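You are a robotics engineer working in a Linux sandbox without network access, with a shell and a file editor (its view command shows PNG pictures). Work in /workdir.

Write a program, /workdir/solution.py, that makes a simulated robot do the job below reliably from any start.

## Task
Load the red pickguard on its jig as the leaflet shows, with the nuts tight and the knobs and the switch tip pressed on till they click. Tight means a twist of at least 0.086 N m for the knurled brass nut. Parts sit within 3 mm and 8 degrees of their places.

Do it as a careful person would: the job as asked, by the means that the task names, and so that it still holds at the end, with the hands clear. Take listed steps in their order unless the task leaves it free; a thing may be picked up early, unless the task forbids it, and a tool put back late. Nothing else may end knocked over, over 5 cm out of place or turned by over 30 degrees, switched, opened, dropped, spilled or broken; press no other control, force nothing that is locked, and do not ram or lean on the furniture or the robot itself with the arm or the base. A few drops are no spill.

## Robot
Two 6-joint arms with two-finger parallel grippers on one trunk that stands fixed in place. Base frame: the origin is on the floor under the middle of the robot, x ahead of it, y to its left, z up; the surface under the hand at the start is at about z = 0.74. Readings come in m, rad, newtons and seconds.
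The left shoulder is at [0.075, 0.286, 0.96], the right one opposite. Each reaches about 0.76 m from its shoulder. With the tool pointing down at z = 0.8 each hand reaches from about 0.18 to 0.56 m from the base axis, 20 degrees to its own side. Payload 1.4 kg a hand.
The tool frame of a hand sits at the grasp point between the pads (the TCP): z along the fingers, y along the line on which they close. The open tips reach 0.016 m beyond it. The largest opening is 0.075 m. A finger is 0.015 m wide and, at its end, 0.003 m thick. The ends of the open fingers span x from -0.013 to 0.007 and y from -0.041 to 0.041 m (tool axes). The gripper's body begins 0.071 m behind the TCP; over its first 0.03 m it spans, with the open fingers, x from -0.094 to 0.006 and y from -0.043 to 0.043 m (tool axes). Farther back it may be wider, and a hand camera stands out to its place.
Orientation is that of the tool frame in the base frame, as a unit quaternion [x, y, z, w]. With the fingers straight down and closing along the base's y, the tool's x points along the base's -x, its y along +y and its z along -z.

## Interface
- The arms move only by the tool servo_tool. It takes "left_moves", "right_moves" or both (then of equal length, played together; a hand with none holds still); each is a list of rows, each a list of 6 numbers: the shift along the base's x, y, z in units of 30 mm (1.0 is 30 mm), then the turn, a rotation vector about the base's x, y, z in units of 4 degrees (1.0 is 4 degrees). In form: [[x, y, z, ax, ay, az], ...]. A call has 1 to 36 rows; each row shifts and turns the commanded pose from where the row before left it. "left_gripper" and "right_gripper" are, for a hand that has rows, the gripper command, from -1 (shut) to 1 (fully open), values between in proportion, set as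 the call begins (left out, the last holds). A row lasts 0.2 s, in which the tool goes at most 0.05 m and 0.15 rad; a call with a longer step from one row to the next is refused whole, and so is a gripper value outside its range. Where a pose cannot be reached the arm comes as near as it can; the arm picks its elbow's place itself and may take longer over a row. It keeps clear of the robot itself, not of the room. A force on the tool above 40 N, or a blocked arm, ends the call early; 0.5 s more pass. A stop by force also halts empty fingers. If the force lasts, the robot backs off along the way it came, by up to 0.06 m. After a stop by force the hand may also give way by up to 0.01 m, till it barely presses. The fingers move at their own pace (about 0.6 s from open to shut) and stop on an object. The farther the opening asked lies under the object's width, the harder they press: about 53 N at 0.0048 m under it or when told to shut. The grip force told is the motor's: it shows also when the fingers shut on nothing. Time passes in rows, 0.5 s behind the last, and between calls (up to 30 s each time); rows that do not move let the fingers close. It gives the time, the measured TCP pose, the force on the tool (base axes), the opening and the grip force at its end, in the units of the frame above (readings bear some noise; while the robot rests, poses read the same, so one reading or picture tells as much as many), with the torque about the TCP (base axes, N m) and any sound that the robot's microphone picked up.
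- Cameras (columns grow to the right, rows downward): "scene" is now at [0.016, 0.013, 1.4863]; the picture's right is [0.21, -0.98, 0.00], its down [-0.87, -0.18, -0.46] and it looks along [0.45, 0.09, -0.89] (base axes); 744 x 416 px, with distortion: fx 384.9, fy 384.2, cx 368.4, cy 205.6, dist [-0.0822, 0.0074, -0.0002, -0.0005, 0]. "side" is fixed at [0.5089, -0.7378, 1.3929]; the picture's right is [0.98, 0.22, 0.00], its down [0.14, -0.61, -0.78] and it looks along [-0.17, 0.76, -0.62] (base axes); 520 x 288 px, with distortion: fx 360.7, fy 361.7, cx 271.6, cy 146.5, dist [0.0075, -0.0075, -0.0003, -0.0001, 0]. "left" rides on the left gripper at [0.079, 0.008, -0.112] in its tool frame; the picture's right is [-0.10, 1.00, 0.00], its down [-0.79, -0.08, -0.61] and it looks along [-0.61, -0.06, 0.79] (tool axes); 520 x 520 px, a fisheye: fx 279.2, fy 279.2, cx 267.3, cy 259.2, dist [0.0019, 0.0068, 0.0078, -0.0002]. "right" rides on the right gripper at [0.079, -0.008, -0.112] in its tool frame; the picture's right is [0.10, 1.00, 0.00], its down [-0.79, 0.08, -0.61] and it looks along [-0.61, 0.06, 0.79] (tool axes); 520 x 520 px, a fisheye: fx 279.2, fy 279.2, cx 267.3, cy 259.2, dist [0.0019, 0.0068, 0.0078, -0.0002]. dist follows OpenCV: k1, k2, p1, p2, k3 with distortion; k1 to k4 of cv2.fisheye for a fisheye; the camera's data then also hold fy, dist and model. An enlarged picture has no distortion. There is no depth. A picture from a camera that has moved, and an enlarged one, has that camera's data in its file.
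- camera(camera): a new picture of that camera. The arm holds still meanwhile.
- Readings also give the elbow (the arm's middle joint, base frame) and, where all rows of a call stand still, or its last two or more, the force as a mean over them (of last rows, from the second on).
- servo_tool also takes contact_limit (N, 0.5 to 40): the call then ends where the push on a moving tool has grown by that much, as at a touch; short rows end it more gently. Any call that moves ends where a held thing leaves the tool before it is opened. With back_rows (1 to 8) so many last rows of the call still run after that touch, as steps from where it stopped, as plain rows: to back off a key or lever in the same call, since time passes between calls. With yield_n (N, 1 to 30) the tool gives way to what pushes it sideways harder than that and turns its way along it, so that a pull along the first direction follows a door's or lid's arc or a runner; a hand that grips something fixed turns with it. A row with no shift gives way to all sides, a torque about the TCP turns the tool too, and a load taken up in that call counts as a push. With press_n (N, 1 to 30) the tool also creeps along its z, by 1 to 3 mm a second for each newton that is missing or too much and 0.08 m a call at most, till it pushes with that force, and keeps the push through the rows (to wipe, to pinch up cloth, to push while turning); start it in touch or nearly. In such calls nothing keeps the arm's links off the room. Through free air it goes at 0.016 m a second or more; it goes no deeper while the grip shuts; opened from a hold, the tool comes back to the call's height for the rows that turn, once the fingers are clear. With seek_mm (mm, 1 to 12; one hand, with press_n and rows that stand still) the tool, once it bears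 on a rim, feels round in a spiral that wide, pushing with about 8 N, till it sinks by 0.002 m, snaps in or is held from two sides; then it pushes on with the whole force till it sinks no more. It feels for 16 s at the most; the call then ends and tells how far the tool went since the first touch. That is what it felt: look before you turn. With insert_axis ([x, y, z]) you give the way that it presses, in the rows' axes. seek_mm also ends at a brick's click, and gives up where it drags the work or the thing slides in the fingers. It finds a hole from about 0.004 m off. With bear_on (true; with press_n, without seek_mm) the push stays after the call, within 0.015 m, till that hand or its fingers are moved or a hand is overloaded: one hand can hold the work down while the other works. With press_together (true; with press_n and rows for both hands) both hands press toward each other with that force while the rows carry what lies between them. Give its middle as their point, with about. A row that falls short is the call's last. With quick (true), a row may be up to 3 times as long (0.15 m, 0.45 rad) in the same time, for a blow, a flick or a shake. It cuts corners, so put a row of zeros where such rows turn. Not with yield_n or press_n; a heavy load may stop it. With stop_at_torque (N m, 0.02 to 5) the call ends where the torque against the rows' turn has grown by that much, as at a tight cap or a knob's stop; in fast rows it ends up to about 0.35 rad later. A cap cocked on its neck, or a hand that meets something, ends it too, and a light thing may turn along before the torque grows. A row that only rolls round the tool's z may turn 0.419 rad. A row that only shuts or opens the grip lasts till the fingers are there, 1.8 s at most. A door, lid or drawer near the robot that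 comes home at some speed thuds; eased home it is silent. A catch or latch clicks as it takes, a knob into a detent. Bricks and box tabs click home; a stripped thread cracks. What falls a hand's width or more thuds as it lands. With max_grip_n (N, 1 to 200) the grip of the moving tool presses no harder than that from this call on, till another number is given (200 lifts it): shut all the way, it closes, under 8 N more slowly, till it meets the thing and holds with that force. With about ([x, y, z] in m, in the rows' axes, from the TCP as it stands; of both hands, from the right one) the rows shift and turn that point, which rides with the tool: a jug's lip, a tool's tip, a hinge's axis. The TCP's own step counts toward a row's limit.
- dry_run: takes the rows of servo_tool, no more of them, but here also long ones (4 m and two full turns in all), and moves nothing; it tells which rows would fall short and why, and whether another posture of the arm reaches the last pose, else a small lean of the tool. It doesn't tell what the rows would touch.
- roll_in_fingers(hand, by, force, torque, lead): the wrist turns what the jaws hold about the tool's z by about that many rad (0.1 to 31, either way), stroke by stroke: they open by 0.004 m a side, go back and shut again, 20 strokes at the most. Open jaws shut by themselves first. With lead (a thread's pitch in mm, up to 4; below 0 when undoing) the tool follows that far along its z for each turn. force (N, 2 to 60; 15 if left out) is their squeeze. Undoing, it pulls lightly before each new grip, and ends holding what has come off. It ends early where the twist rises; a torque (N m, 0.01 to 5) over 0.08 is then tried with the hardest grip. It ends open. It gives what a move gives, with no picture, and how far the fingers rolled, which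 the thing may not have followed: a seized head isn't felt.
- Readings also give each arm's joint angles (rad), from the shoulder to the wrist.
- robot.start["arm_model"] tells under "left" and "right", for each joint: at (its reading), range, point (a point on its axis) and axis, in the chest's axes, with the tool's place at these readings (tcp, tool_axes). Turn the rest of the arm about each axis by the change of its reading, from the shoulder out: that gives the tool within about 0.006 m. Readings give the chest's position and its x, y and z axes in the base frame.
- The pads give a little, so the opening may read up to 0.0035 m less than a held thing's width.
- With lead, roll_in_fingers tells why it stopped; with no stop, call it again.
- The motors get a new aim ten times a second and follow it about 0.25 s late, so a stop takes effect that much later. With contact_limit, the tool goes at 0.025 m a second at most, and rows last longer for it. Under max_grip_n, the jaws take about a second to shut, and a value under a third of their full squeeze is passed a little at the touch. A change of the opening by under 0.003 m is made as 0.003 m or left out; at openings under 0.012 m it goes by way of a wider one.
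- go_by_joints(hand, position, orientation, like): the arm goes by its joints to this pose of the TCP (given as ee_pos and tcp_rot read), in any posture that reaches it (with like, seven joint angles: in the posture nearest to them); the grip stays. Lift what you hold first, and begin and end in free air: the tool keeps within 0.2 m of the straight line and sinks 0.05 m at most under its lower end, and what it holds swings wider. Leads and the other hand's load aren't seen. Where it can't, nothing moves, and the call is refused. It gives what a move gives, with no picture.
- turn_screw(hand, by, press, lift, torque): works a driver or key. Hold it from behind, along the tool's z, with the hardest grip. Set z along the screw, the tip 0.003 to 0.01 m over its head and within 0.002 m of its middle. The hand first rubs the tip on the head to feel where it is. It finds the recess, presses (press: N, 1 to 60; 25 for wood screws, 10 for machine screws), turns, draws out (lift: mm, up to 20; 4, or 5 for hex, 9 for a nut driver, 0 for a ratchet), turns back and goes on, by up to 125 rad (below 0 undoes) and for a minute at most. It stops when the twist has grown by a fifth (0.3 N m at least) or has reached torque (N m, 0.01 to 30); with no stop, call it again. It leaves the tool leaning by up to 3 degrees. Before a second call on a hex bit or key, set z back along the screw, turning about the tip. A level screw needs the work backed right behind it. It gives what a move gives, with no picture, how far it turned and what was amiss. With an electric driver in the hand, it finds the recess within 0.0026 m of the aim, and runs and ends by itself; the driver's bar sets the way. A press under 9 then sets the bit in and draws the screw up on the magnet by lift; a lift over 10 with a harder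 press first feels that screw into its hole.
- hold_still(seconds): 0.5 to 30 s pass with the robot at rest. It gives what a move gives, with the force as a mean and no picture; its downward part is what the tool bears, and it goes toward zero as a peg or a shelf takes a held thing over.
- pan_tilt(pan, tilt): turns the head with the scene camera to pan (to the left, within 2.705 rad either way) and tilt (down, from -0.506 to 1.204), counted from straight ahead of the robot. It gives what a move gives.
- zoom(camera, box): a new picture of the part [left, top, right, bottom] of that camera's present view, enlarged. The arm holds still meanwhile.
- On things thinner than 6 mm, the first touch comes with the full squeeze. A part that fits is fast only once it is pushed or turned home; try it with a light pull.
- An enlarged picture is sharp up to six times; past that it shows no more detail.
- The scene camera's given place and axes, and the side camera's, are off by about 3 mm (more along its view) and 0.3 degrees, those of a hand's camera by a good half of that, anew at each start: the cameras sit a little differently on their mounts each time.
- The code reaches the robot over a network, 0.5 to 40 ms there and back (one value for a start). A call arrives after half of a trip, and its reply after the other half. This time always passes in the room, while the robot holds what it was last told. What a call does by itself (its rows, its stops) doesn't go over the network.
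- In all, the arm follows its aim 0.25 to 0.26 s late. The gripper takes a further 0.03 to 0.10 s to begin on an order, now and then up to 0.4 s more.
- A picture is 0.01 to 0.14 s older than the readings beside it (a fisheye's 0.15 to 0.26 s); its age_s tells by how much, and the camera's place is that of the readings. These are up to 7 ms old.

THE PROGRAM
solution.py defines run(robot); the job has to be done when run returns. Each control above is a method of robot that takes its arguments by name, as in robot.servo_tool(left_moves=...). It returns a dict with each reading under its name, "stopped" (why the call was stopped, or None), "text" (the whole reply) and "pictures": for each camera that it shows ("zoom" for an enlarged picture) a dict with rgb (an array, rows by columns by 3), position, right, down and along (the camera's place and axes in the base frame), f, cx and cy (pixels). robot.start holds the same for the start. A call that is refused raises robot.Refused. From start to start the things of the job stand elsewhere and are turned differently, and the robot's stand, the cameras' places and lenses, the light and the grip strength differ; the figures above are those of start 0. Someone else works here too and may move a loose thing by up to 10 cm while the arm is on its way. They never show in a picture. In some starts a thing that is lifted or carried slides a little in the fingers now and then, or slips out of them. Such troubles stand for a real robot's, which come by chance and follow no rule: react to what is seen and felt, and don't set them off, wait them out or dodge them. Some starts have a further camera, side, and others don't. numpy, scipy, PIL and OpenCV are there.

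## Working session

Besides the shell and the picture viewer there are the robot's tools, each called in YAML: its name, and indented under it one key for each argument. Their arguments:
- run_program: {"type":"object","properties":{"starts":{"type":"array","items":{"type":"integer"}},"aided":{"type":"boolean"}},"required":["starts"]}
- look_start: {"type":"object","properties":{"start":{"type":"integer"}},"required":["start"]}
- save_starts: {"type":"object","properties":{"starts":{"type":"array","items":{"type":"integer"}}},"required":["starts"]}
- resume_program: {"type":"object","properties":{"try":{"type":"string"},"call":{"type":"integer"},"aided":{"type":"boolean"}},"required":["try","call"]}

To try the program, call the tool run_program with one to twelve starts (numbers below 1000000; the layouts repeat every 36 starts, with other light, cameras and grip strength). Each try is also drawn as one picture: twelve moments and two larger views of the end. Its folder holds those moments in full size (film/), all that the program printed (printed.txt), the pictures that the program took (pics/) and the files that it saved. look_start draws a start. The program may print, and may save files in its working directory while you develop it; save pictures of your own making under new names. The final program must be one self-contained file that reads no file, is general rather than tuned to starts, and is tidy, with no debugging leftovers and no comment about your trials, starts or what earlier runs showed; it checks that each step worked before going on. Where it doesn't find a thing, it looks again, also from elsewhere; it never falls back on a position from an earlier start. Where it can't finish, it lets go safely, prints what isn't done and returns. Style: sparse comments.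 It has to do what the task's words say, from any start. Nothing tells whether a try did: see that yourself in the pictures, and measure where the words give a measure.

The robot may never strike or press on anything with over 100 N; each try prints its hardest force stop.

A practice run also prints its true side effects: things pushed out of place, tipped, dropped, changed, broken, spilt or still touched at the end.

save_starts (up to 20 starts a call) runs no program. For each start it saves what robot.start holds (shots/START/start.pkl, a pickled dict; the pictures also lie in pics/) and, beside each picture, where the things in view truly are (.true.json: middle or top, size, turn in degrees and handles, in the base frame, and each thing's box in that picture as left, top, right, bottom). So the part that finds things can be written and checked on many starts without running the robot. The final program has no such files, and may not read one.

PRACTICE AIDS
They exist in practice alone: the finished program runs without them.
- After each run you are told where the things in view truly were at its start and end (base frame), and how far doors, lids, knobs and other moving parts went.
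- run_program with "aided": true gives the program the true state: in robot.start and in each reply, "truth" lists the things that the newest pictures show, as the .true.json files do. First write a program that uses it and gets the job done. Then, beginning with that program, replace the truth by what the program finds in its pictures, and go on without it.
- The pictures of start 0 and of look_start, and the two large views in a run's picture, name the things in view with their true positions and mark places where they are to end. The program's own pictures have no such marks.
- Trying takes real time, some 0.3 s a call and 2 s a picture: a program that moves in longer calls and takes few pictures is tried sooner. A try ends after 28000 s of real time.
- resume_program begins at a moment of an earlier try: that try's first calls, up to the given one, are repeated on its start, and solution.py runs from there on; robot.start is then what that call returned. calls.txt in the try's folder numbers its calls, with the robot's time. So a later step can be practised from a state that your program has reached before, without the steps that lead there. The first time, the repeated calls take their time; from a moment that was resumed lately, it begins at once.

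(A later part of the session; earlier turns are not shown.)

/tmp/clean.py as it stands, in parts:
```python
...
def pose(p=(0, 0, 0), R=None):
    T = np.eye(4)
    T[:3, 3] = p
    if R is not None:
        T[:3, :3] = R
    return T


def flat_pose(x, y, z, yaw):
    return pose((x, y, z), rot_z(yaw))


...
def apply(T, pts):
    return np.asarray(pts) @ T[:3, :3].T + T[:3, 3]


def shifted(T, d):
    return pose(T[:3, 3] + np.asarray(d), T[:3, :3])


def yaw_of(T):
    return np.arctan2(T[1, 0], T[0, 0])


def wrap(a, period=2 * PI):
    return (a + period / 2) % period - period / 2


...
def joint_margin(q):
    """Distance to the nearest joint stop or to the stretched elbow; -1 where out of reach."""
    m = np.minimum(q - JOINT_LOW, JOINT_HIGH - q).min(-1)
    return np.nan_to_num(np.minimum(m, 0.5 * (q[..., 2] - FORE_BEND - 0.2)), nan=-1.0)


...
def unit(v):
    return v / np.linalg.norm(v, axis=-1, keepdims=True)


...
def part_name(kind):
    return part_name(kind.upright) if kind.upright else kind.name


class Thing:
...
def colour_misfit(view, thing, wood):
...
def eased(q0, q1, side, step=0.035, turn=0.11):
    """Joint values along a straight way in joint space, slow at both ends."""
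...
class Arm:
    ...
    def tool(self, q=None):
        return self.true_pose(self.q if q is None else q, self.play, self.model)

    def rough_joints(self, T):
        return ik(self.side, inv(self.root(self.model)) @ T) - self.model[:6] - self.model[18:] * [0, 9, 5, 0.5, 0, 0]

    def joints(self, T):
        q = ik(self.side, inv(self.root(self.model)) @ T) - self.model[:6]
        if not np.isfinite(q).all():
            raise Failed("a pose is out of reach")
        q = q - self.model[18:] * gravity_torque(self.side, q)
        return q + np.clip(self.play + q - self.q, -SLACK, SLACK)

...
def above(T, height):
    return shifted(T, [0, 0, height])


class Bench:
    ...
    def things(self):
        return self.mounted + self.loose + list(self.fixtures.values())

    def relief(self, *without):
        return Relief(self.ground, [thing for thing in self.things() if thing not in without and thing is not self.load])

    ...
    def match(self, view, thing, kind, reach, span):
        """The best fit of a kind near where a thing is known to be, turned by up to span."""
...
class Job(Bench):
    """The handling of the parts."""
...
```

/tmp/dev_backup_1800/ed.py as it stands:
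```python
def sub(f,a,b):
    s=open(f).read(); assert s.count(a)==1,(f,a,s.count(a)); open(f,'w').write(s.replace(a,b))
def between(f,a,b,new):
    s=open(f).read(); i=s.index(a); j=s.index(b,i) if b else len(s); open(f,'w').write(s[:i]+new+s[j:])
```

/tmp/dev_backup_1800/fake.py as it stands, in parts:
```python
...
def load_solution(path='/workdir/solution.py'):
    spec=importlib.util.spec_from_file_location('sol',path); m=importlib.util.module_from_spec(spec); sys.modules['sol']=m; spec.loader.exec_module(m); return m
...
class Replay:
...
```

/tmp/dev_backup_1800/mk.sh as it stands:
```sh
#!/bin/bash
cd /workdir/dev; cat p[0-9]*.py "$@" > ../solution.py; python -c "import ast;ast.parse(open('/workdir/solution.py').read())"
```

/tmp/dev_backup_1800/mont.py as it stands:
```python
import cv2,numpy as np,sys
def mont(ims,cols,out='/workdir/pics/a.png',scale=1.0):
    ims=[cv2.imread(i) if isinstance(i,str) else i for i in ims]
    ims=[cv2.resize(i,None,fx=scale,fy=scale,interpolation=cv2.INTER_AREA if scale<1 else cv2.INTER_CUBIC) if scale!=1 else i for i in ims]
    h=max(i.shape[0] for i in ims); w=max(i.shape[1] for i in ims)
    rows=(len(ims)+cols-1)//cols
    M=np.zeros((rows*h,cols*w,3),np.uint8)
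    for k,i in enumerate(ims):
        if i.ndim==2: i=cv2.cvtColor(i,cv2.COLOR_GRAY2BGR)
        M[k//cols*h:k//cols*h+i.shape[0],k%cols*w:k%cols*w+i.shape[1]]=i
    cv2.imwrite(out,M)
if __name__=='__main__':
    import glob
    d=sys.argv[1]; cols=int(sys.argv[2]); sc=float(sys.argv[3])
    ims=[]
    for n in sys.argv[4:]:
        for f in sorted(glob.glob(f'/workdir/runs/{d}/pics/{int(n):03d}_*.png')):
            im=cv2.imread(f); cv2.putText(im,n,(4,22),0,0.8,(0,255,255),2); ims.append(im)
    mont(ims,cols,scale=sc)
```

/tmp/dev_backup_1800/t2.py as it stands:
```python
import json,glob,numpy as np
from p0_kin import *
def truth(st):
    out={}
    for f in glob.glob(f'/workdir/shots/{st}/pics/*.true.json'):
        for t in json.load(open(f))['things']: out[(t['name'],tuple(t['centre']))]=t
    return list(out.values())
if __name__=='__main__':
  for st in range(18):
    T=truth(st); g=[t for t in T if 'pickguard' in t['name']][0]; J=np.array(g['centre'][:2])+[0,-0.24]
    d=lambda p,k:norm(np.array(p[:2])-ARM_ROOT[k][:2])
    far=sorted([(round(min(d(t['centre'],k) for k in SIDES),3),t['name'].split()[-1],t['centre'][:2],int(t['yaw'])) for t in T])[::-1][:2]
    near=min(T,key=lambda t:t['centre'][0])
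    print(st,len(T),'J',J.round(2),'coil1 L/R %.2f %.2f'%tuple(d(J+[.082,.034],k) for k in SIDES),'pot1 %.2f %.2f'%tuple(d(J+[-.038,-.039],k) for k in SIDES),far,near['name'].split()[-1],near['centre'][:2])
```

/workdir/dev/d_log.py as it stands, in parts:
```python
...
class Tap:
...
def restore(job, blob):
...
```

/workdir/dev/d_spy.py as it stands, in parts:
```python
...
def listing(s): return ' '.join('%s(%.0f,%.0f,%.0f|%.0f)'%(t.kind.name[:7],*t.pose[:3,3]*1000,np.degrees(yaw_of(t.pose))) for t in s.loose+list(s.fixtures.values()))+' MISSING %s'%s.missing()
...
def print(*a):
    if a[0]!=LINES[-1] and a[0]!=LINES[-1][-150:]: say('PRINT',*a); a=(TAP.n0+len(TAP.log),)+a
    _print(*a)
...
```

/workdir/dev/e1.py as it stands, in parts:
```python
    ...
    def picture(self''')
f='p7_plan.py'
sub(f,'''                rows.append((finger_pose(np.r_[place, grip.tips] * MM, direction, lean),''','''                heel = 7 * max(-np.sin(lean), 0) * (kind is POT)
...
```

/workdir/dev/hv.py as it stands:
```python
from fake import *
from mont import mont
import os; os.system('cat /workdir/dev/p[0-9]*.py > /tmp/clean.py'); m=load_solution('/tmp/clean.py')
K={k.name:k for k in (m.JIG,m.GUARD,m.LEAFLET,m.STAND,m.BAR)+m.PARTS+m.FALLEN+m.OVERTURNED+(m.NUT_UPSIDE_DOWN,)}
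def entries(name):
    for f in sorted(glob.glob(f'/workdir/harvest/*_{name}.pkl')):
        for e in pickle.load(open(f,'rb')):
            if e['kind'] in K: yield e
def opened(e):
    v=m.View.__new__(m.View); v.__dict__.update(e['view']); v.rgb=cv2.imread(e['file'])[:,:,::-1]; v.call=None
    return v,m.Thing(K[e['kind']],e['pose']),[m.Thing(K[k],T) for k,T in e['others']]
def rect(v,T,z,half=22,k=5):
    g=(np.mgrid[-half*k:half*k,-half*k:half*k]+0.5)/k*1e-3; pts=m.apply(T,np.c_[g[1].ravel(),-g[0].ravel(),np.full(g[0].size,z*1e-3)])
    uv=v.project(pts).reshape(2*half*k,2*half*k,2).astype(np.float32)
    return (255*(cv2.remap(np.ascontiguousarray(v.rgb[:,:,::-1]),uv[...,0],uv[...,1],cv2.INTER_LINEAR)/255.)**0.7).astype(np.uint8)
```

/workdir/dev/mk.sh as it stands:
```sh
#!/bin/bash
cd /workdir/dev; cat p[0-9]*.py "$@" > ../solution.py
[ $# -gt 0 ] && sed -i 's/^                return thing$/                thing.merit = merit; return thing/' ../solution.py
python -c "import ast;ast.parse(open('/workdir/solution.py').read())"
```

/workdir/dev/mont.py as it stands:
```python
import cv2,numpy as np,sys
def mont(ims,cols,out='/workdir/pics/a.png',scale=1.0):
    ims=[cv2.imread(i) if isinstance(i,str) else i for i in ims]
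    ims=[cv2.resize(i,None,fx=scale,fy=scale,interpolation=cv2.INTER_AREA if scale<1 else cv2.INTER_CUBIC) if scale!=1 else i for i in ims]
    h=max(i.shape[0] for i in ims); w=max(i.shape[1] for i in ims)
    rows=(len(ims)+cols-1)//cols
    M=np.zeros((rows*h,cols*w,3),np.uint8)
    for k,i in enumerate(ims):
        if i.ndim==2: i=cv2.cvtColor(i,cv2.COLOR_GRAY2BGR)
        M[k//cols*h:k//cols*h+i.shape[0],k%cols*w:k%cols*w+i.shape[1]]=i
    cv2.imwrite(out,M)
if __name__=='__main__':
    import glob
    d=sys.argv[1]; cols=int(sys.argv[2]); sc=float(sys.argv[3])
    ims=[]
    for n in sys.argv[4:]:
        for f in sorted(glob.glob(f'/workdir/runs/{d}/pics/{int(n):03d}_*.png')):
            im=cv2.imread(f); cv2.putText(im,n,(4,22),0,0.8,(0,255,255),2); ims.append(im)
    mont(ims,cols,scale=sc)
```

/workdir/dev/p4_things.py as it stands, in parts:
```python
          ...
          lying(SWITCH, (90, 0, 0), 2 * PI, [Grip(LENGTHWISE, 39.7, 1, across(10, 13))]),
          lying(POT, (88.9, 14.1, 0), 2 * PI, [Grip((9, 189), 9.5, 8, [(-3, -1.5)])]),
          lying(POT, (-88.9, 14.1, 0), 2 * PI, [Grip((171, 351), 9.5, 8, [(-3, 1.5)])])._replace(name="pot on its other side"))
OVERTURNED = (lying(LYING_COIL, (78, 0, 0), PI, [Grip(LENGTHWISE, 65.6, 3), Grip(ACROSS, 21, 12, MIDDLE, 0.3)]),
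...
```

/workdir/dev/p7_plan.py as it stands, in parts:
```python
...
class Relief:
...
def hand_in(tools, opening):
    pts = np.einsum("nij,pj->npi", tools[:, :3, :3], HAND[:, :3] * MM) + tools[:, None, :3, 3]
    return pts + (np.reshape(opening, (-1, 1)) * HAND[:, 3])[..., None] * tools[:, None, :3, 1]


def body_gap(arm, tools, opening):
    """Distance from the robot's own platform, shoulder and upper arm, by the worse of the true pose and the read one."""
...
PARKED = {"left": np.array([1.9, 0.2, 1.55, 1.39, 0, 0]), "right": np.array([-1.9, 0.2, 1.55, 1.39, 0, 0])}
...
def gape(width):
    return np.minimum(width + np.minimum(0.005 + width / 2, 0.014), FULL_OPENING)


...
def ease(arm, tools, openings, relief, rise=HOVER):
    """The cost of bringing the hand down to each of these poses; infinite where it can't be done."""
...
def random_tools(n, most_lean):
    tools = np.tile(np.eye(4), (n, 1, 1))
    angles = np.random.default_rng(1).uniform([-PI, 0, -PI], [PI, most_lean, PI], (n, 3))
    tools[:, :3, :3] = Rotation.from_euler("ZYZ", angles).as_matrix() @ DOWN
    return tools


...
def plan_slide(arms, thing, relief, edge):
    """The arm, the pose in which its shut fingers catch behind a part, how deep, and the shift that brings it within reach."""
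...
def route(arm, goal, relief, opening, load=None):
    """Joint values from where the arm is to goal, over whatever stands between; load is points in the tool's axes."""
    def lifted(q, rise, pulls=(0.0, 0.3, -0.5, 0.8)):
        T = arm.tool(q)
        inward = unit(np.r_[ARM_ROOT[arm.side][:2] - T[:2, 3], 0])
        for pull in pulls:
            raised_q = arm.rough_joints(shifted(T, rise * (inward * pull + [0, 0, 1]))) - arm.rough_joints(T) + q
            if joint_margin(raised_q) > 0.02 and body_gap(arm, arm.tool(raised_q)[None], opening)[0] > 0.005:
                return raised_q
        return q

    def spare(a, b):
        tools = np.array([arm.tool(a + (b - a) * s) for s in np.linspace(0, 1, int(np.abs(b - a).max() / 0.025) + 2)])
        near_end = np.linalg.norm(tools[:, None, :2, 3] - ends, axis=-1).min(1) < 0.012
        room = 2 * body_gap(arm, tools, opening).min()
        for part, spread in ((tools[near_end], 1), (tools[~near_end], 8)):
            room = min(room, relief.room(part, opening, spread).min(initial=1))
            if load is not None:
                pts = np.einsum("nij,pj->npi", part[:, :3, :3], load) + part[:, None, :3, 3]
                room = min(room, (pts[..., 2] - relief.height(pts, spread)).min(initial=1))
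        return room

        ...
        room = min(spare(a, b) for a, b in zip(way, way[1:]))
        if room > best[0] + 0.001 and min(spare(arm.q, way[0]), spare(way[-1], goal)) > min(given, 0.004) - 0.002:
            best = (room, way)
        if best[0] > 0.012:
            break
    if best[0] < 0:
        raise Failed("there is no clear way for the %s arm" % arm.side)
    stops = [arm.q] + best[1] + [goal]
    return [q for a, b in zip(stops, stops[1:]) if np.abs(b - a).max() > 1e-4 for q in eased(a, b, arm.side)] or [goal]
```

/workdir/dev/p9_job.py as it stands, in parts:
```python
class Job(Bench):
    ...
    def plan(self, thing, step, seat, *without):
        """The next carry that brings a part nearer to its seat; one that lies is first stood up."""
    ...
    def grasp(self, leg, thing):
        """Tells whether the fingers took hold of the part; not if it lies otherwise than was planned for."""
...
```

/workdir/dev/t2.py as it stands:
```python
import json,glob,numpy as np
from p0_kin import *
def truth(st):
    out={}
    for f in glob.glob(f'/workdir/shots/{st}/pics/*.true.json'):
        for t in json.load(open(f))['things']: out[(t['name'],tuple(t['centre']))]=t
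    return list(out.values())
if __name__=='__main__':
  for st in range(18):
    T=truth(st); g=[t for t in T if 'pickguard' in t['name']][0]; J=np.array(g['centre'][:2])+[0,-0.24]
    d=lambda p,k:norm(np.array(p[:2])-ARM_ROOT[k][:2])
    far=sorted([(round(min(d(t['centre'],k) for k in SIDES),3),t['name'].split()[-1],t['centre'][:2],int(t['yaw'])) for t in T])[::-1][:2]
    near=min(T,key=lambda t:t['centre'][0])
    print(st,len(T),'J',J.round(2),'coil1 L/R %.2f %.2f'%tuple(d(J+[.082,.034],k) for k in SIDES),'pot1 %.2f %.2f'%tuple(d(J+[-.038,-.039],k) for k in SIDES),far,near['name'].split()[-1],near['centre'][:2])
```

```bash
cd /workdir/dev; sed -i 's/\[(-3, -1.5)\]/[(-1.7, -1.2)]/; s/\[(-3, 1.5)\]/[(-1.7, 1.2)]/' p4_things.py; cat d_x10.py; cat d_x9.py | head -30; cat smoke.py | head -70; sleep 120; cat /tmp/harv.txt
```

```text
def main(robot):
    job=Job(robot); job.prepare()
    def seat_of(step): return job.jig.pose @ flat_pose(step.spot[0]*MM, step.spot[1]*MM, step.seat*MM, np.radians(step.spot[2]))
    def attempt(name,f):
        snapshot(job); say('TEST',name)
        try: f()
        except Failed as e:
            print('FAILED',name,e); job.free_hand(); job.survey()
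    for step in (STEPS[0],STEPS[3],STEPS[11]):
        for _ in range(5):
            todo=[(t,job.plan(t,step,seat_of(step))) for t in job.loose if t.name==step.kind.name]
            todo=[(t,l) for t,l in todo if l is None or (l.cost>=1 and not l.final)]
            if not todo: break
            thing,leg=todo[0]
            if leg is None:
                print('slide',thing.name,mm(thing.pose[:2,3])); attempt('slide',lambda:job.slide(thing)); print('  to',mm(thing.pose[:2,3]))
            else:
                print('fetch',thing.name,mm(thing.pose[:2,3]),leg.cost); attempt('fetch',lambda:job.pick(leg,thing) and job.carry_over(leg)); print('  to',mm(thing.pose[:2,3]))
    job.park()
def run(robot): harness(robot,main)
def main(robot):
    global slides
    job=Job(robot); job.prepare()
    def seat_of(step): return job.jig.pose @ flat_pose(step.spot[0]*MM, step.spot[1]*MM, step.seat*MM, np.radians(step.spot[2]))
    def attempt(name,f):
        snapshot(job); say('TEST',name)
        try: f()
        except Failed as e:
            print('FAILED',name,e); job.free_hand(); job.survey()
    for step in (STEPS[0],STEPS[3],STEPS[11]):
        for thing in [t for t in job.loose if t.name==step.kind.name]:
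          for _ in range(2):
            leg=job.plan(thing,step,seat_of(step)) if thing in job.loose else 0
            if leg is None:
                print('slide',thing.name,mm(thing.pose[:2,3])); attempt('slide',lambda:job.slide(thing)); print('  to',mm(thing.pose[:2,3]))
            elif leg and leg.cost>=1 and not leg.final:
                print('fetch',thing.name,mm(thing.pose[:2,3]),leg.cost); attempt('fetch',lambda:job.pick(leg,thing) and job.carry_over(leg)); print('  to',mm(thing.pose[:2,3]))
    def erect(thing,step):
        job.inspect(thing)
        for _ in range(7):
            if not thing.kind.upright: return print('stands',thing.name)
            leg=job.plan(thing,step,seat_of(step))
            if leg is None: job.make_way(thing,step,seat_of(step))
            elif job.pick(leg,thing):
                if leg.final: job.stand_up(leg.arm,leg.goal); print('  now',thing.kind.name)
                else: job.carry_over(leg)
    for thing in [t for t in job.loose if t.name==TIP.name]: attempt('tip',lambda:erect(thing,STEPS[17]))
    nuts=sorted([t for t in job.loose if t.name=='nut'],key=lambda t:abs(t.pose[0,3]-0.4)+t.pose[1,3])
    nuts[0].become(NUT_UPSIDE_DOWN,pose(nuts[0].pose[:3,3],rot_z(PI))); attempt('nut',lambda:erect(nuts[0],STEPS[11]))
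    job.park()
# ideal kinematic robot, vision switched off: checks the code paths and the planner on true layouts
from fake import *
import time,os
from t2 import truth
from scipy.spatial.transform import Rotation
m=load_solution()
class R:
    fake=True
    class Refused(Exception): pass
    def __init__(s,st):
        s.start=pickle.load(open(f'../shots/{st}/start.pkl','rb')); s.t=0; s.w={k:0.075 for k in m.SIDES}; s.tw=0; s.turn=0
        s.T={k:m.pose(s.start[k+'_ee_pos'],Rotation.from_quat(s.start[k+'_tcp_rot']).as_matrix()) for k in m.SIDES}
    def reply(s):
        r=dict(time=s.t,stopped=None,text='',pictures={},heard='snap')
        for k in m.SIDES:
            q=m.ik(k,s.T[k]); assert np.isfinite(q).all()
            j=q*([-1,1,1,1,1,1] if k=='left' else [1,1,1,1,-1,-1])+[0,0,0,0,np.pi/2,0]
            r.update({k+'_joint angles':np.insert(j,2,0),k+'_ee_pos':s.T[k][:3,3].copy(),k+'_tcp_rot':Rotation.from_matrix(s.T[k][:3,:3]).as_quat(),k+'_width':s.w[k],k+'_moment':[0,0,max(0,s.turn-36)*0.19],k+'_ft_force':[0,0,0]})
        return r
    def go_by_joints(s,hand,position,orientation): s.t+=0.7; s.T[hand]=m.pose(position,Rotation.from_quat(orientation).as_matrix()); return s.reply()
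    def servo_tool(s,**kw):
        for k in m.SIDES:
            if k+'_gripper' in kw: s.w[k]=(kw[k+'_gripper']+1)*0.0375 or s.width; s.t+=0.5
            for row in kw.get(k+'_moves',[]):
                assert m.norm(row[:3])*.03<=.05 and m.norm(row[3:])*np.radians(4)<=.15
                s.T[k]=m.pose(s.T[k][:3,3]+np.array(row[:3])*.03,m.rot(np.radians(4)*np.array(row[3:]))@s.T[k][:3,:3]); s.t+=0.2
                if s.w[k]==0.015 and s.screw: s.turn-=row[5]*np.radians(4)
        s.t+=0.5; return s.reply()
K={'coil':m.COIL,'cover':m.COVER,'potentiometer':m.POT,'switch':m.SWITCH,'nut':m.NUT,'knob':m.KNOB,'pickguard':m.GUARD}
def layout(job,st):
    TR=truth(st); g=[t for t in TR if 'guard' in t['name']][0]
    job.jig=m.Thing(m.JIG,m.flat_pose(g['centre'][0],g['centre'][1]-0.24,m.JIG_TOP,0)); job.mounted=[job.jig]
    if os.path.exists(f'lay/{st}.pkl'): D=pickle.load(open(f'lay/{st}.pkl','rb')); job.jig.pose=D['J']
    KN={k.name:k for k in m.KINDS}; job.scene_error=np.eye(4); J=job.jig.pose; job.lay_out(J)
    for t in TR:
        k=K.get(t['name'].split()[-1])
        if k is None: continue
        T=m.flat_pose(*t['centre'][:2],t['foot_top_z'][0],np.radians(t['yaw']+(90 if k is m.GUARD else 0)))
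        if k is m.POT: T=T@m.pose((-0.003,0,0))
        job.loose.append(m.Thing(k,T))
        if k is m.GUARD: job.fixtures['stand']=m.Thing(m.STAND,T)
    job.fixtures['leaflet']=m.Thing(m.LEAFLET,J@m.pose((0.16,0,-0.03))); job.fixtures['bar']=m.Thing(m.BAR,J@m.flat_pose(-0.17,-0.235,-0.03,np.pi/2))
    rng=np.random.default_rng(st)
    if os.path.exists(f'lay/{st}.pkl'):
        job.loose=[m.Thing(KN[n],T) for n,T in D['loose']]; job.fixtures={n:m.Thing(KN[n],T) for n,T in D['fix'].items()}
    for name in job.missing():
        k=m.LYING_TIP if 'tip' in name else [k for k in m.PARTS if k.name==name][0]; rel=job.relief()
        while 1:
            p=np.r_[rng.uniform(J[:2,3]+[-0.2,-0.37],J[:2,3]+[0.15,-0.13]),m.TABLE]
            if rel.height(p[None],22)[0]<0.742 and p[0]>0.2: break
        job.loose.append(m.Thing(k,m.flat_pose(*p,rng.uniform(0,6.28))))
    job.wide=m.View(job.robot.start['pictures']['scene'])
def sight(s,arm,point,radius,target=None,wide=False):
    s.robot._r.t+=1
    if s.load: s.load.pose=arm.tool()@s.hold
    v=arm.lens(); v.width=arm.width; return v
m.Job.sight=sight; m.Job.see_loose=lambda *a:None; m.Job.see_held=lambda *a:None; m.Job.refit=lambda *a:None
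m.Arm.picture=lambda s,*a:None; m.Arm.friction=lambda s,q:np.zeros(6); m.fit_thing=lambda v,t,*a:m.Fit(t.pose,0.8,100,None)
m.TAPQ=1; m.Job.survey=m.Job.look_round=lambda s,*a:None
_p=m.Job.pick
def pick(s,leg,thing):
    s.robot._r.width=leg.width; s.robot._r.screw=False; s.robot._r.turn=0; print('%s%s%.0f%s'%(thing.kind.name[:3],leg.arm.side[0].upper(),np.degrees(np.arcsin(-leg.grasp[2,0])),('' if leg.final else '>')+'!'*int(leg.cost)),end=' ',flush=True); return _p(s,leg,thing)
m.Job.pick=pick
_s=m.Job.start_nut
def screw(s,*a): s.robot._r.screw=True; return _s(s,*a)
m.Job.start_nut=screw
m.Job.inspect=lambda s,t,*a:print('(i%s)'%('' if s.go_over(t.centre()) else ' NONE'),end='')
_f=m.Arm.feel
m.Arm.feel=lambda s,g,h,r,k,n=12:False if n==6 else _f(s,g,h,r,k,n)
m.Job.clicked=lambda s:True
036_start37 18; 036_start37 43; 036_start42 19; 036_start38 159; 036_start44 19; 036_start44 16; 036_start44 29; 036_start47 20; 036_start42 154; 036_start51 24; 036_start52 24; 036_start52 13; 036_start47 104; 036_start53 24; 036_start53 30; 036_start53 20; 
```

```bash
cd /workdir/dev; sleep 45; cat > t57.py <<'E'
# offline test of inspect's choice of kind on harvested pictures
from hv import *
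import types
job=m.Job.__new__(m.Job)
for name in sys.argv[1:]:
    for e in entries(name.replace(' ','_')):
        if e['who']!='inspect': continue
        v,t,o=opened(e); v.arm=types.SimpleNamespace(wood=e['wood']); job.things=lambda:o+[t]
        kinds=[t.kind]+[k for k in m.PARTS+m.FALLEN+m.OVERTURNED if m.part_name(k)==t.name and k.shape is not t.shape]
        fits=[(job.match(v,t,k,0.014,k.period/2),k) for k in kinds]; fair=0.7*max(f.support for f,_ in fits)
        f,k=max(fits,key=lambda p:(p[0].support-fair)*p[0].count)
        print(e['run'][-2:],e['call'],t.kind.name,'SAME' if k is t.kind else '-> '+k.name,' '.join('%.2f/%d=%.0f'%(f.support,f.count,(f.support-fair)*f.count) for f,_ in fits),'%.1f'%m.colour_misfit(v,m.Thing(k,f.pose),e['wood']),'%.0f'%np.degrees(m.wrap(m.yaw_of(f.pose)-m.yaw_of(t.pose))) if t.name=='pot' else '')
E
python t57.py coil cover nut "switch tip" pot
```

```text
37 143 coil SAME 0.77/254=59 0.36/184=-32 0.39/94=-14 1.0 
44 162 coil SAME 0.76/226=52 0.35/185=-34 0.38/94=-15 1.0 
47 157 coil SAME 0.70/261=55 0.41/184=-16 0.40/96=-9 1.4 
52 173 coil SAME 0.65/226=44 0.31/182=-26 0.38/94=-7 0.8 
52 230 coil SAME 0.73/226=49 0.32/184=-35 0.34/94=-16 0.7 
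53 219 coil SAME 0.80/244=59 0.45/173=-20 0.45/173=-19 0.2 
53 233 coil SAME 0.75/233=52 0.27/245=-63 0.59/117=8 0.2 
53 249 coil SAME 0.68/262=53 0.36/184=-20 0.34/96=-13 1.3 
38 255 cover SAME 0.84/148=37 0.46/197=-26 0.48/194=-21 0.0 
38 280 cover -> lying lying cover 0.54/132=-4 0.45/90=-11 0.81/144=35 4.8 
38 555 cover -> lying lying cover 0.56/132=-1 0.43/88=-12 0.81/144=35 2.3 
38 837 cover -> lying lying cover 0.55/132=-3 0.43/88=-12 0.81/144=35 2.7 
38 1137 cover -> lying lying cover 0.53/132=-4 0.40/88=-15 0.81/144=35 3.9 
38 1442 cover -> lying lying cover 0.55/132=-3 0.45/88=-11 0.81/144=35 2.0 
38 1718 cover -> lying lying cover 0.58/148=1 0.38/88=-16 0.81/144=35 2.7 
42 217 cover SAME 0.85/132=34 0.56/88=-3 0.40/144=-27 0.5 
51 293 cover SAME 0.85/148=38 0.46/197=-26 0.49/191=-21 0.0 
51 319 cover SAME 0.88/132=35 0.57/88=-5 0.43/144=-27 0.2 
53 406 cover SAME 0.79/148=35 0.43/197=-24 0.46/189=-17 0.4 
53 424 cover SAME 0.75/148=33 0.44/197=-17 0.46/189=-12 0.2 
44 731 nut SAME 0.55/72=12 0.30/34=-3 0.1 
53 1491 nut SAME 0.48/76=11 0.26/47=-3 0.2 
53 1519 nut SAME 0.44/76=10 0.29/78=-2 0.0 
37 1227 lying switch tip SAME 0.78/46=11 0.58/38=1 0.38/58=-10 0.7 
37 1243 switch tip SAME 0.72/38=8 0.38/46=-6 0.52/58=1 0.3 
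37 1526 switch tip SAME 0.71/38=8 0.39/46=-5 0.54/58=2 0.3 
42 1208 lying switch tip SAME 0.67/46=9 0.43/38=-2 0.30/58=-10 0.4 
42 1218 lying switch tip SAME 0.49/66=10 0.45/38=4 0.28/58=-4 0.3 
42 1231 lying switch tip SAME 0.73/46=10 0.50/38=-1 0.34/58=-10 1.1 
42 1252 lying switch tip SAME 0.77/46=11 0.53/38=-0 0.36/58=-11 0.5 
42 1273 switch tip SAME 0.58/20=3 0.38/46=-1 0.34/40=-3 0.7 
42 1585 switch tip SAME 0.68/38=8 0.41/46=-3 0.53/58=3 0.2 
42 1876 switch tip SAME 0.69/38=8 0.40/46=-4 0.53/58=3 0.3 
42 2171 switch tip SAME 0.72/38=8 0.43/46=-3 0.53/58=2 0.3 
42 2449 switch tip SAME 0.69/38=8 0.40/46=-4 0.53/58=3 0.3 
42 2720 switch tip SAME 0.68/38=8 0.40/46=-3 0.53/58=3 0.2 
44 1317 lying switch tip SAME 0.78/46=11 0.55/38=0 0.36/58=-11 0.2 
44 1363 switch tip -> lying lying switch tip 0.75/20=4 0.45/46=-3 0.69/40=7 0.7 
44 1451 switch tip -> lying lying switch tip 0.67/38=7 0.45/44=-1 0.68/58=12 0.6 
44 1521 switch tip -> lying lying switch tip 0.65/38=6 0.45/46=-2 0.69/58=12 0.4 
47 1436 lying switch tip SAME 0.73/46=10 0.40/38=-4 0.26/58=-15 0.4 
47 1476 switch tip SAME 0.71/38=8 0.35/46=-7 0.51/58=1 0.3 
47 1803 switch tip SAME 0.68/38=8 0.34/46=-6 0.51/58=2 0.3 
47 1817 switch tip SAME 0.70/38=8 0.38/46=-5 0.52/58=2 0.5 
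47 2092 switch tip SAME 0.67/38=8 0.35/46=-6 0.51/58=2 0.3 
47 2107 switch tip SAME 0.68/38=8 0.35/46=-6 0.51/58=2 0.3 
47 2122 switch tip SAME 0.67/38=8 0.35/46=-5 0.51/58=2 0.3 
47 2390 switch tip SAME 0.67/38=8 0.35/46=-6 0.51/58=2 0.3 
52 2326 lying switch tip SAME 0.77/46=11 0.39/38=-6 0.27/58=-16 0.3 
52 2364 switch tip SAME 0.68/38=8 0.36/46=-5 0.52/58=2 0.3 
53 1850 lying switch tip SAME 0.49/66=10 0.30/38=-2 0.24/58=-6 0.3 
53 1866 switch tip SAME 0.73/38=8 0.38/46=-6 0.53/58=1 0.2 
53 2151 switch tip SAME 0.70/38=8 0.36/46=-6 0.53/58=2 0.3 
53 2484 switch tip SAME 0.72/38=8 0.39/46=-6 0.53/58=1 0.2 
53 2792 switch tip SAME 0.68/38=8 0.38/46=-4 0.53/58=3 0.2 
36 298 pot SAME 0.59/166=30 0.30/158=-18 0.24/157=-27 0.5 91
36 300 pot SAME 0.68/129=26 0.23/161=-40 0.28/150=-29 0.2 -1
36 377 pot SAME 0.63/128=24 0.22/150=-34 0.21/144=-34 0.2 -1
36 418 pot SAME 0.68/138=28 0.31/160=-27 0.29/162=-31 0.3 77
36 436 pot SAME 0.63/121=23 0.27/141=-24 0.28/140=-23 0.4 81
36 454 pot SAME 0.65/120=23 0.25/155=-32 0.25/141=-29 0.3 80
36 472 pot SAME 0.65/121=23 0.29/158=-26 0.28/157=-27 0.3 82
36 490 pot SAME 0.65/119=23 0.26/159=-31 0.27/157=-28 0.4 50
36 504 pot SAME 0.64/120=23 0.24/148=-30 0.27/157=-28 0.4 126
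42 383 pot SAME 0.66/150=30 0.26/157=-32 0.23/157=-36 0.4 1
47 549 pot SAME 0.71/132=28 0.25/157=-38 0.26/159=-37 0.6 -1
48 565 pot SAME 0.73/130=28 0.19/133=-42 0.21/140=-42 1.4 -1
52 606 pot SAME 0.75/158=36 0.22/148=-45 0.25/122=-34 1.4 1
52 890 pot SAME 0.75/155=35 0.20/159=-51 0.24/122=-35 1.1 1
52 1229 pot SAME 0.74/153=34 0.19/150=-49 0.21/158=-48 1.3 1
52 1354 pot SAME 0.58/165=29 0.24/173=-29 0.24/138=-24 0.1 -1
53 682 pot SAME 0.70/133=28 0.20/132=-39 0.24/159=-41 0.4 -1
53 927 pot SAME 0.71/151=32 0.23/147=-40 0.22/151=-41 0.2 -1
```

```bash
cd /workdir/dev; ./mk.sh d_log.py d_spy.py d_main.py; sed -i 's/^m.Job.clicked=.*/m.Job.clicked=lambda s:s.load is None or s.load.kind in (m.KNOB,m.TIP); m.by_its_board=lambda v,t,*a:v.tool@v.hold\nclass V: pass\ndef pic(s,*a): v=V(); v.tool=s.tool(); v.hold=JOB.hold; return v\nm.Arm.picture=pic/' smoke.py; tail -22 smoke.py
```

```text
m.Job.clicked=lambda s:s.load is None or s.load.kind in (m.KNOB,m.TIP); m.by_its_board=lambda v,t,*a:v.tool@v.hold
class V: pass
def pic(s,*a): v=V(); v.tool=s.tool(); v.hold=JOB.hold; return v
m.Arm.picture=pic
_ps=m.plan_slide
def ps(arms,t,rel,e):
    t0=time.time(); r=_ps(arms,t,rel,e); print("\n  SLIDE",t.name,m.mm(t.pose[:2,3]),r[0].side,"down",(-r[1][2,:3]).round(2).tolist(),"tip",m.mm(m.apply(r[1],m.FINGERTIP)),"depth",m.mm(r[2]),m.mm(r[3][:2]),"%.0fs"%(time.time()-t0)); return r
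m.plan_slide=ps
_l=m.longest_stroke
def ls(*a): return _l(*a)
m.longest_stroke=ls
for st in map(int,sys.argv[1:] if __name__=="__main__" else []):
    m.TAP=m.Tap(R(st)); m.TAP._r.screw=False; job=m.Job(m.TAP); t0=time.time(); m.LINES.append('')
    def prepare(s):
        for arm in s.arms: arm.follow(m.eased(arm.q,m.PARKED[arm.side],arm.side))
        layout(s,st)
    m.Job.prepare=prepare; print('\n==',st)
    try: job.work()
    except KeyboardInterrupt: pass
    except m.Failed as e: print('FAILED',e); job.withdraw()
    print('\nsim %.0f cpu %.0f calls %d'%(m.TAP.t,time.time()-t0,len(m.TAP.log)))
open('/workdir/pics/trace.txt','w').write('\n'.join(m.LINES))
```

```bash
cd /workdir/dev; (python smoke.py 0 2>&1 | tail -12 | cut -c1-600 > /tmp/s0.txt &); python smoke.py 15 2>&1 | tail -12 | cut -c1-600; sleep 20; cat /tmp/s0.txt
```

```text
  File "/workdir/solution.py", line 2091, in do
    elif self.pick(leg, thing):
         ~~~~~~~~~^^^^^^^^^^^^
  File "/workdir/dev/smoke.py", line 62, in pick
    s.robot._r.width=leg.width; s.robot._r.screw=False; s.robot._r.turn=0; print('%s%s%.0f%s'%(thing.kind.name[:3],leg.arm.side[0].upper(),np.degrees(np.arcsin(-leg.grasp[2,0])),('' if leg.final else '>')+'!'*int(leg.cost)),end=' ',flush=True); return _p(s,leg,thing)
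                                                                                                                                                                                                                                                            ~~^^^^^^^^^^^^^
  File "/workdir/solution.py", line 1800, in pick
    view = arm.picture(apply(arm.tool() @ self.hold, thing.shape.centre), thing.shape.radius + 0.008)
  File "/workdir/dev/smoke.py", line 72, in pic
    def pic(s,*a): v=V(); v.tool=s.tool(); v.hold=JOB.hold; return v
                                                  ^^^
NameError: name 'JOB' is not defined. Did you mean: 'job'?
  File "/workdir/solution.py", line 2091, in do
    elif self.pick(leg, thing):
         ~~~~~~~~~^^^^^^^^^^^^
  File "/workdir/dev/smoke.py", line 62, in pick
    s.robot._r.width=leg.width; s.robot._r.screw=False; s.robot._r.turn=0; print('%s%s%.0f%s'%(thing.kind.name[:3],leg.arm.side[0].upper(),np.degrees(np.arcsin(-leg.grasp[2,0])),('' if leg.final else '>')+'!'*int(leg.cost)),end=' ',flush=True); return _p(s,leg,thing)
                                                                                                                                                                                                                                                            ~~^^^^^^^^^^^^^
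  File "/workdir/solution.py", line 1800, in pick
    view = arm.picture(apply(arm.tool() @ self.hold, thing.shape.centre), thing.shape.radius + 0.008)
  File "/workdir/dev/smoke.py", line 72, in pic
    def pic(s,*a): v=V(); v.tool=s.tool(); v.hold=JOB.hold; return v
                                                  ^^^
NameError: name 'JOB' is not defined. Did you mean: 'job'?
```

```bash
cd /workdir/dev; sed -i 's/JOB.hold/job.hold/' smoke.py; (python smoke.py 0 2>&1 | tail -8 | cut -c1-400 > /tmp/s0.txt &); python smoke.py 15 2>&1 | tail -8 | cut -c1-400; sleep 25; cat /tmp/s0.txt
```

```text
coiL42 coiR50 coiR42 covR32> covL42 covR32> covL42 
  SLIDE cover [719.0, -333.0] right down [0.52, 0.65, 0.55] tip [737.7, -347.5, 757.7] depth 4.9 [-40.0, 69.3] 12s
(i)
  SLIDE cover [705.7, -331.9] right down [-0.39, 0.53, 0.76] tip [690.0, -376.6, 756.2] depth 5.4 [9.1, 33.8] 12s
(i)
  SLIDE cover [694.2, -329.6] right down [-0.11, 0.64, 0.76] tip [679.1, -376.3, 752.7] depth 7.8 [9.1, 33.8] 11s
(i)covR50>! (i)covL-0 potR22 potR-0 potR-0 swiL32 picL-0 nutR-22 nutR-0 nutR-0 knoR22 knoR-0 knoR-0 (i)lyiR50> lyiL-30 (i)swiL32 
sim 1549 cpu 89 calls 716
```

```bash
sleep 30; cat /tmp/s0.txt
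```

```text
(no output)
```

```bash
sleep 45; cat /tmp/s0.txt; ps aux | grep smoke | head -3
```

```text
agent    11019  0.0  0.0   4320  2676 ?        S    21:12   0:00 grep smoke
```

```bash
sleep 40; cat /tmp/s0.txt; pkill -INT -f "smoke.py 0"; sleep 3; cat /tmp/s0.txt; grep -n "PICK\|SLID\|PRINT" /workdir/pics/trace.txt | tail -12 | cut -c1-120
```

```text
402:205 493 PICK pot right [503.4, -192.5, 740.0] w 9.5 lean -0 final
433:220 522 PICK switch left [345.0, 292.0, 740.0] w 50.0 lean 32 final
466:237 562 PICK pickguard left [525.0, 278.0, 762.0] w 25.5 lean -0 final
501:252 601 PICK nut right [319.0, -236.0, 740.0] w 15.0 lean -22 final
790:402 880 PICK nut right [444.0, -285.0, 740.0] w 15.0 lean -0 final
1020:520 1110 PICK nut right [543.0, -285.0, 740.0] w 15.0 lean -0 final
1221:625 1338 PICK knob right [347.0, -338.0, 740.0] w 19.0 lean 22 final
1252:640 1370 PICK knob right [428.0, -239.0, 740.0] w 19.0 lean -0 final
1284:656 1405 PICK knob right [452.6, -325.0, 740.0] w 19.0 lean -0 final
1316:672 1441 PICK lying switch tip right [661.6, -331.4, 740.0] w 11.8 lean 50 via [342.0, 194.2]
1339:685 1470 PICK lying switch tip left [342.0, 194.2, 740.0] w 11.8 lean -30 final
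1365:700 1513 PICK switch tip left [342.0, 194.2, 740.0] w 11.8 lean 32 final
```

```bash
cd /workdir/dev; timeout 170 python -u smoke.py 0 > /tmp/s0.txt 2>&1; cut -c1-220 /tmp/s0.txt | tail -14
```

```text
  SLIDE nut [170.0, -149.0] right down [0.18, -0.61, 0.77] tip [potL-0 potR-0 swiL-0 picL-12 nutL-22 nutR-0 
  SLIDE nut [170.0, -149.0] right down [0.18, -0.61, 0.77] tip [164.2, -131.0, 743.3] depth 4.5 [5.2, -19.3] 30s
410 Trouble: there is no clear way for the right arm
(i)
  SLIDE nut [170.0, -149.0] right down [0.18, -0.61, 0.77] tip [164.2, -131.0, 743.3] depth 4.5 [5.2, -19.3] 32s
415 Trouble: there is no clear way for the right arm
(i)
  SLIDE nut [170.0, -149.0] right down [0.18, -0.61, 0.77] tip [164.2, -131.0, 743.3] depth 4.5 [5.2, -19.3] 31s
417 Trouble: there is no clear way for the right arm
(i)
```

```bash
cd /workdir/dev; python - <<'E'
from ed import *
f='p7_plan.py'
between(f,"    def lifted(q, rise","    def spare(",'''    def lifted(q, rise, pulls=(0.0, 0.3, -0.5, 0.8)):
        T = arm.tool(q)
        inward, least = unit(np.r_[ARM_ROOT[arm.side][:2] - T[:2, 3], 0]), min(gap(q, q), 0.012) - 0.001
        for aside in [inward * pull for pull in pulls] + [[0.6, 0, 0], [1.2, 0, 0]]:
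            raised_q = arm.rough_joints(shifted(T, rise * np.add(aside, [0, 0, 1]))) - arm.rough_joints(T) + q
            if joint_margin(raised_q) > 0.02 and gap(q, raised_q) > least:
                return raised_q
        return q

    def passed(a, b):
        return np.array([arm.tool(a + (b - a) * s) for s in np.linspace(0, 1, int(np.abs(b - a).max() / 0.025) + 2)])

    def gap(a, b):
        return body_gap(arm, passed(a, b), opening).min()

''')
sub(f,"        tools = np.array([arm.tool(a + (b - a) * s) for s in np.linspace(0, 1, int(np.abs(b - a).max() / 0.025) + 2)])\n        near_end","        tools = passed(a, b)\n        near_end")
sub(f,"    return [q for a, b in zip(stops, stops[1:]) if np.abs(b - a).max() > 1e-4 for q in eased(a, b, arm.side)] or [goal]",'''    return [q for a, b in zip(stops, stops[1:]) if np.abs(b - a).max() > 1e-4
            for q in eased(a, b, arm.side, float(np.clip(gap(a, b), 0.007, 0.035)))] or [goal]''')
E
./mk.sh d_log.py d_spy.py d_main.py; cat > t58.py <<'E'
from fake import *
import time
np.set_printoptions(precision=2,suppress=True,linewidth=200)
m=load_solution(); R=Replay('036_start36'); m.TAP=m.Tap(R); m.LINES.append(''); job=m.Job(m.TAP); m.restore(job,R.d['saved'][416])
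for t in job.things(): t.unsure=False
print(m.listing(job))
def seat_of(step): return job.jig.pose @ m.flat_pose(step.spot[0]*1e-3, step.spot[1]*1e-3, step.seat*1e-3, np.radians(step.spot[2]))
nut=m.Thing(m.NUT,m.flat_pose(0.172,-0.152,0.74,0)); job.loose.append(nut)
pot=[t for t in job.loose if t.name=='pot'][0]
for t,step in ((nut,m.STEPS[11]),(pot,m.STEPS[8])):
    t0=time.time(); leg=job.plan(t,step,seat_of(step)); print(t.name,leg and (leg.arm.side,leg.final,leg.cost,np.degrees(np.arcsin(-leg.grasp[2,0]))),time.time()-t0)
    if leg: arm=leg.arm; T=t.pose@leg.grasp; op=m.gape(leg.width)
    else: arm,T,depth,shift=m.plan_slide(job.arms,t,job.relief(t),job.low[0]); op=0; print(arm.side,'down in tool',-T[2,:3],'tip',m.apply(T,m.FINGERTIP)*1e3,depth,shift,time.time()-t0)
    arm.q=m.PARKED[arm.side]; p=m.route(arm,arm.joints(m.above(T,m.HOVER)),job.relief(),op); print(len(p),m.body_gap(arm,np.array([arm.tool(q) for q in p]),op)[-22:]*1e3,time.time()-t0)
    tools=m.random_tools(400000,1.0); tools[:,:3,3]=t.pose[:3,3]+[0,0,0.0006+0.015*(t is pot)]-tools[:,:3,:3]@m.FINGERTIP
    tools=tools[np.abs(tools[:,2,1])<0.35][:40000]; tools[:,2,3]+=0.0006+0.015*(t is pot)+0.74-m.hand_in(tools,0.016)[:,:,2].min(1)
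    for arm in job.arms:
        c=m.ease(arm,tools,0.024,job.relief(t)); ok=np.isfinite(c); print(arm.side,ok.sum(),[(round(c[i],1),np.degrees(np.arcsin(-tools[i,2,:2])).round().tolist()) for i in np.argsort(c+3*np.abs(tools[:,2,1]))[:6] if ok[i]])
E
python t58.py
```

```text
pickgua(337,332,761|2) switch(195,392,740|92) knob(586,-198,740|0) knob(318,-185,740|0) knob(252,-189,740|-0) nut(253,-256,740|-0) nut(195,-36,740|0) lying s(402,229,740|2) pot(173,-285,738|59) stand(337,332,761|2) leaflet(552,92,740|-0) bar(207,-155,740|90) MISSING ['nut']
nut None 0.34720730781555176
right down in tool [ 0.2 -0.6  0.8] tip [ 171.1 -133.1  743.3] 0.004499995231628473 [-0. -0.  0.] 32.95673942565918
79 [89.8 87.8 85.7 83.5 81.2 78.9 76.5 74.1 71.6 69.  66.4 63.7 61.  55.8 49.7 43.8 37.9 28.2 22.2 16.2 12.5 10.4] 33.28835082054138
left 0 []
right 0 []
pot None 0.3428311347961426
right down in tool [-0.1 -0.7  0.7] tip [ 165.3 -265.9  748.7] 0.0048190880158206495 [ 0.1 -0.   0. ] 34.14442563056946
74 [65.7 63.8 61.5 59.1 56.3 53.4 50.2 46.8 43.1 39.4 35.4 27.4 22.9 18.4 14.1 11.4 10.3 10.   8.2  6.6  5.9  6. ] 34.556116580963135
left 0 []
right 65 [(np.float64(0.5), [-26.0, -0.0]), (np.float64(0.6), [-26.0, 0.0]), (np.float64(0.6), [-28.0, 0.0]), (np.float64(0.5), [-28.0, -1.0]), (np.float64(0.5), [-28.0, 1.0]), (np.float64(0.5), [-25.0, -1.0])]
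```

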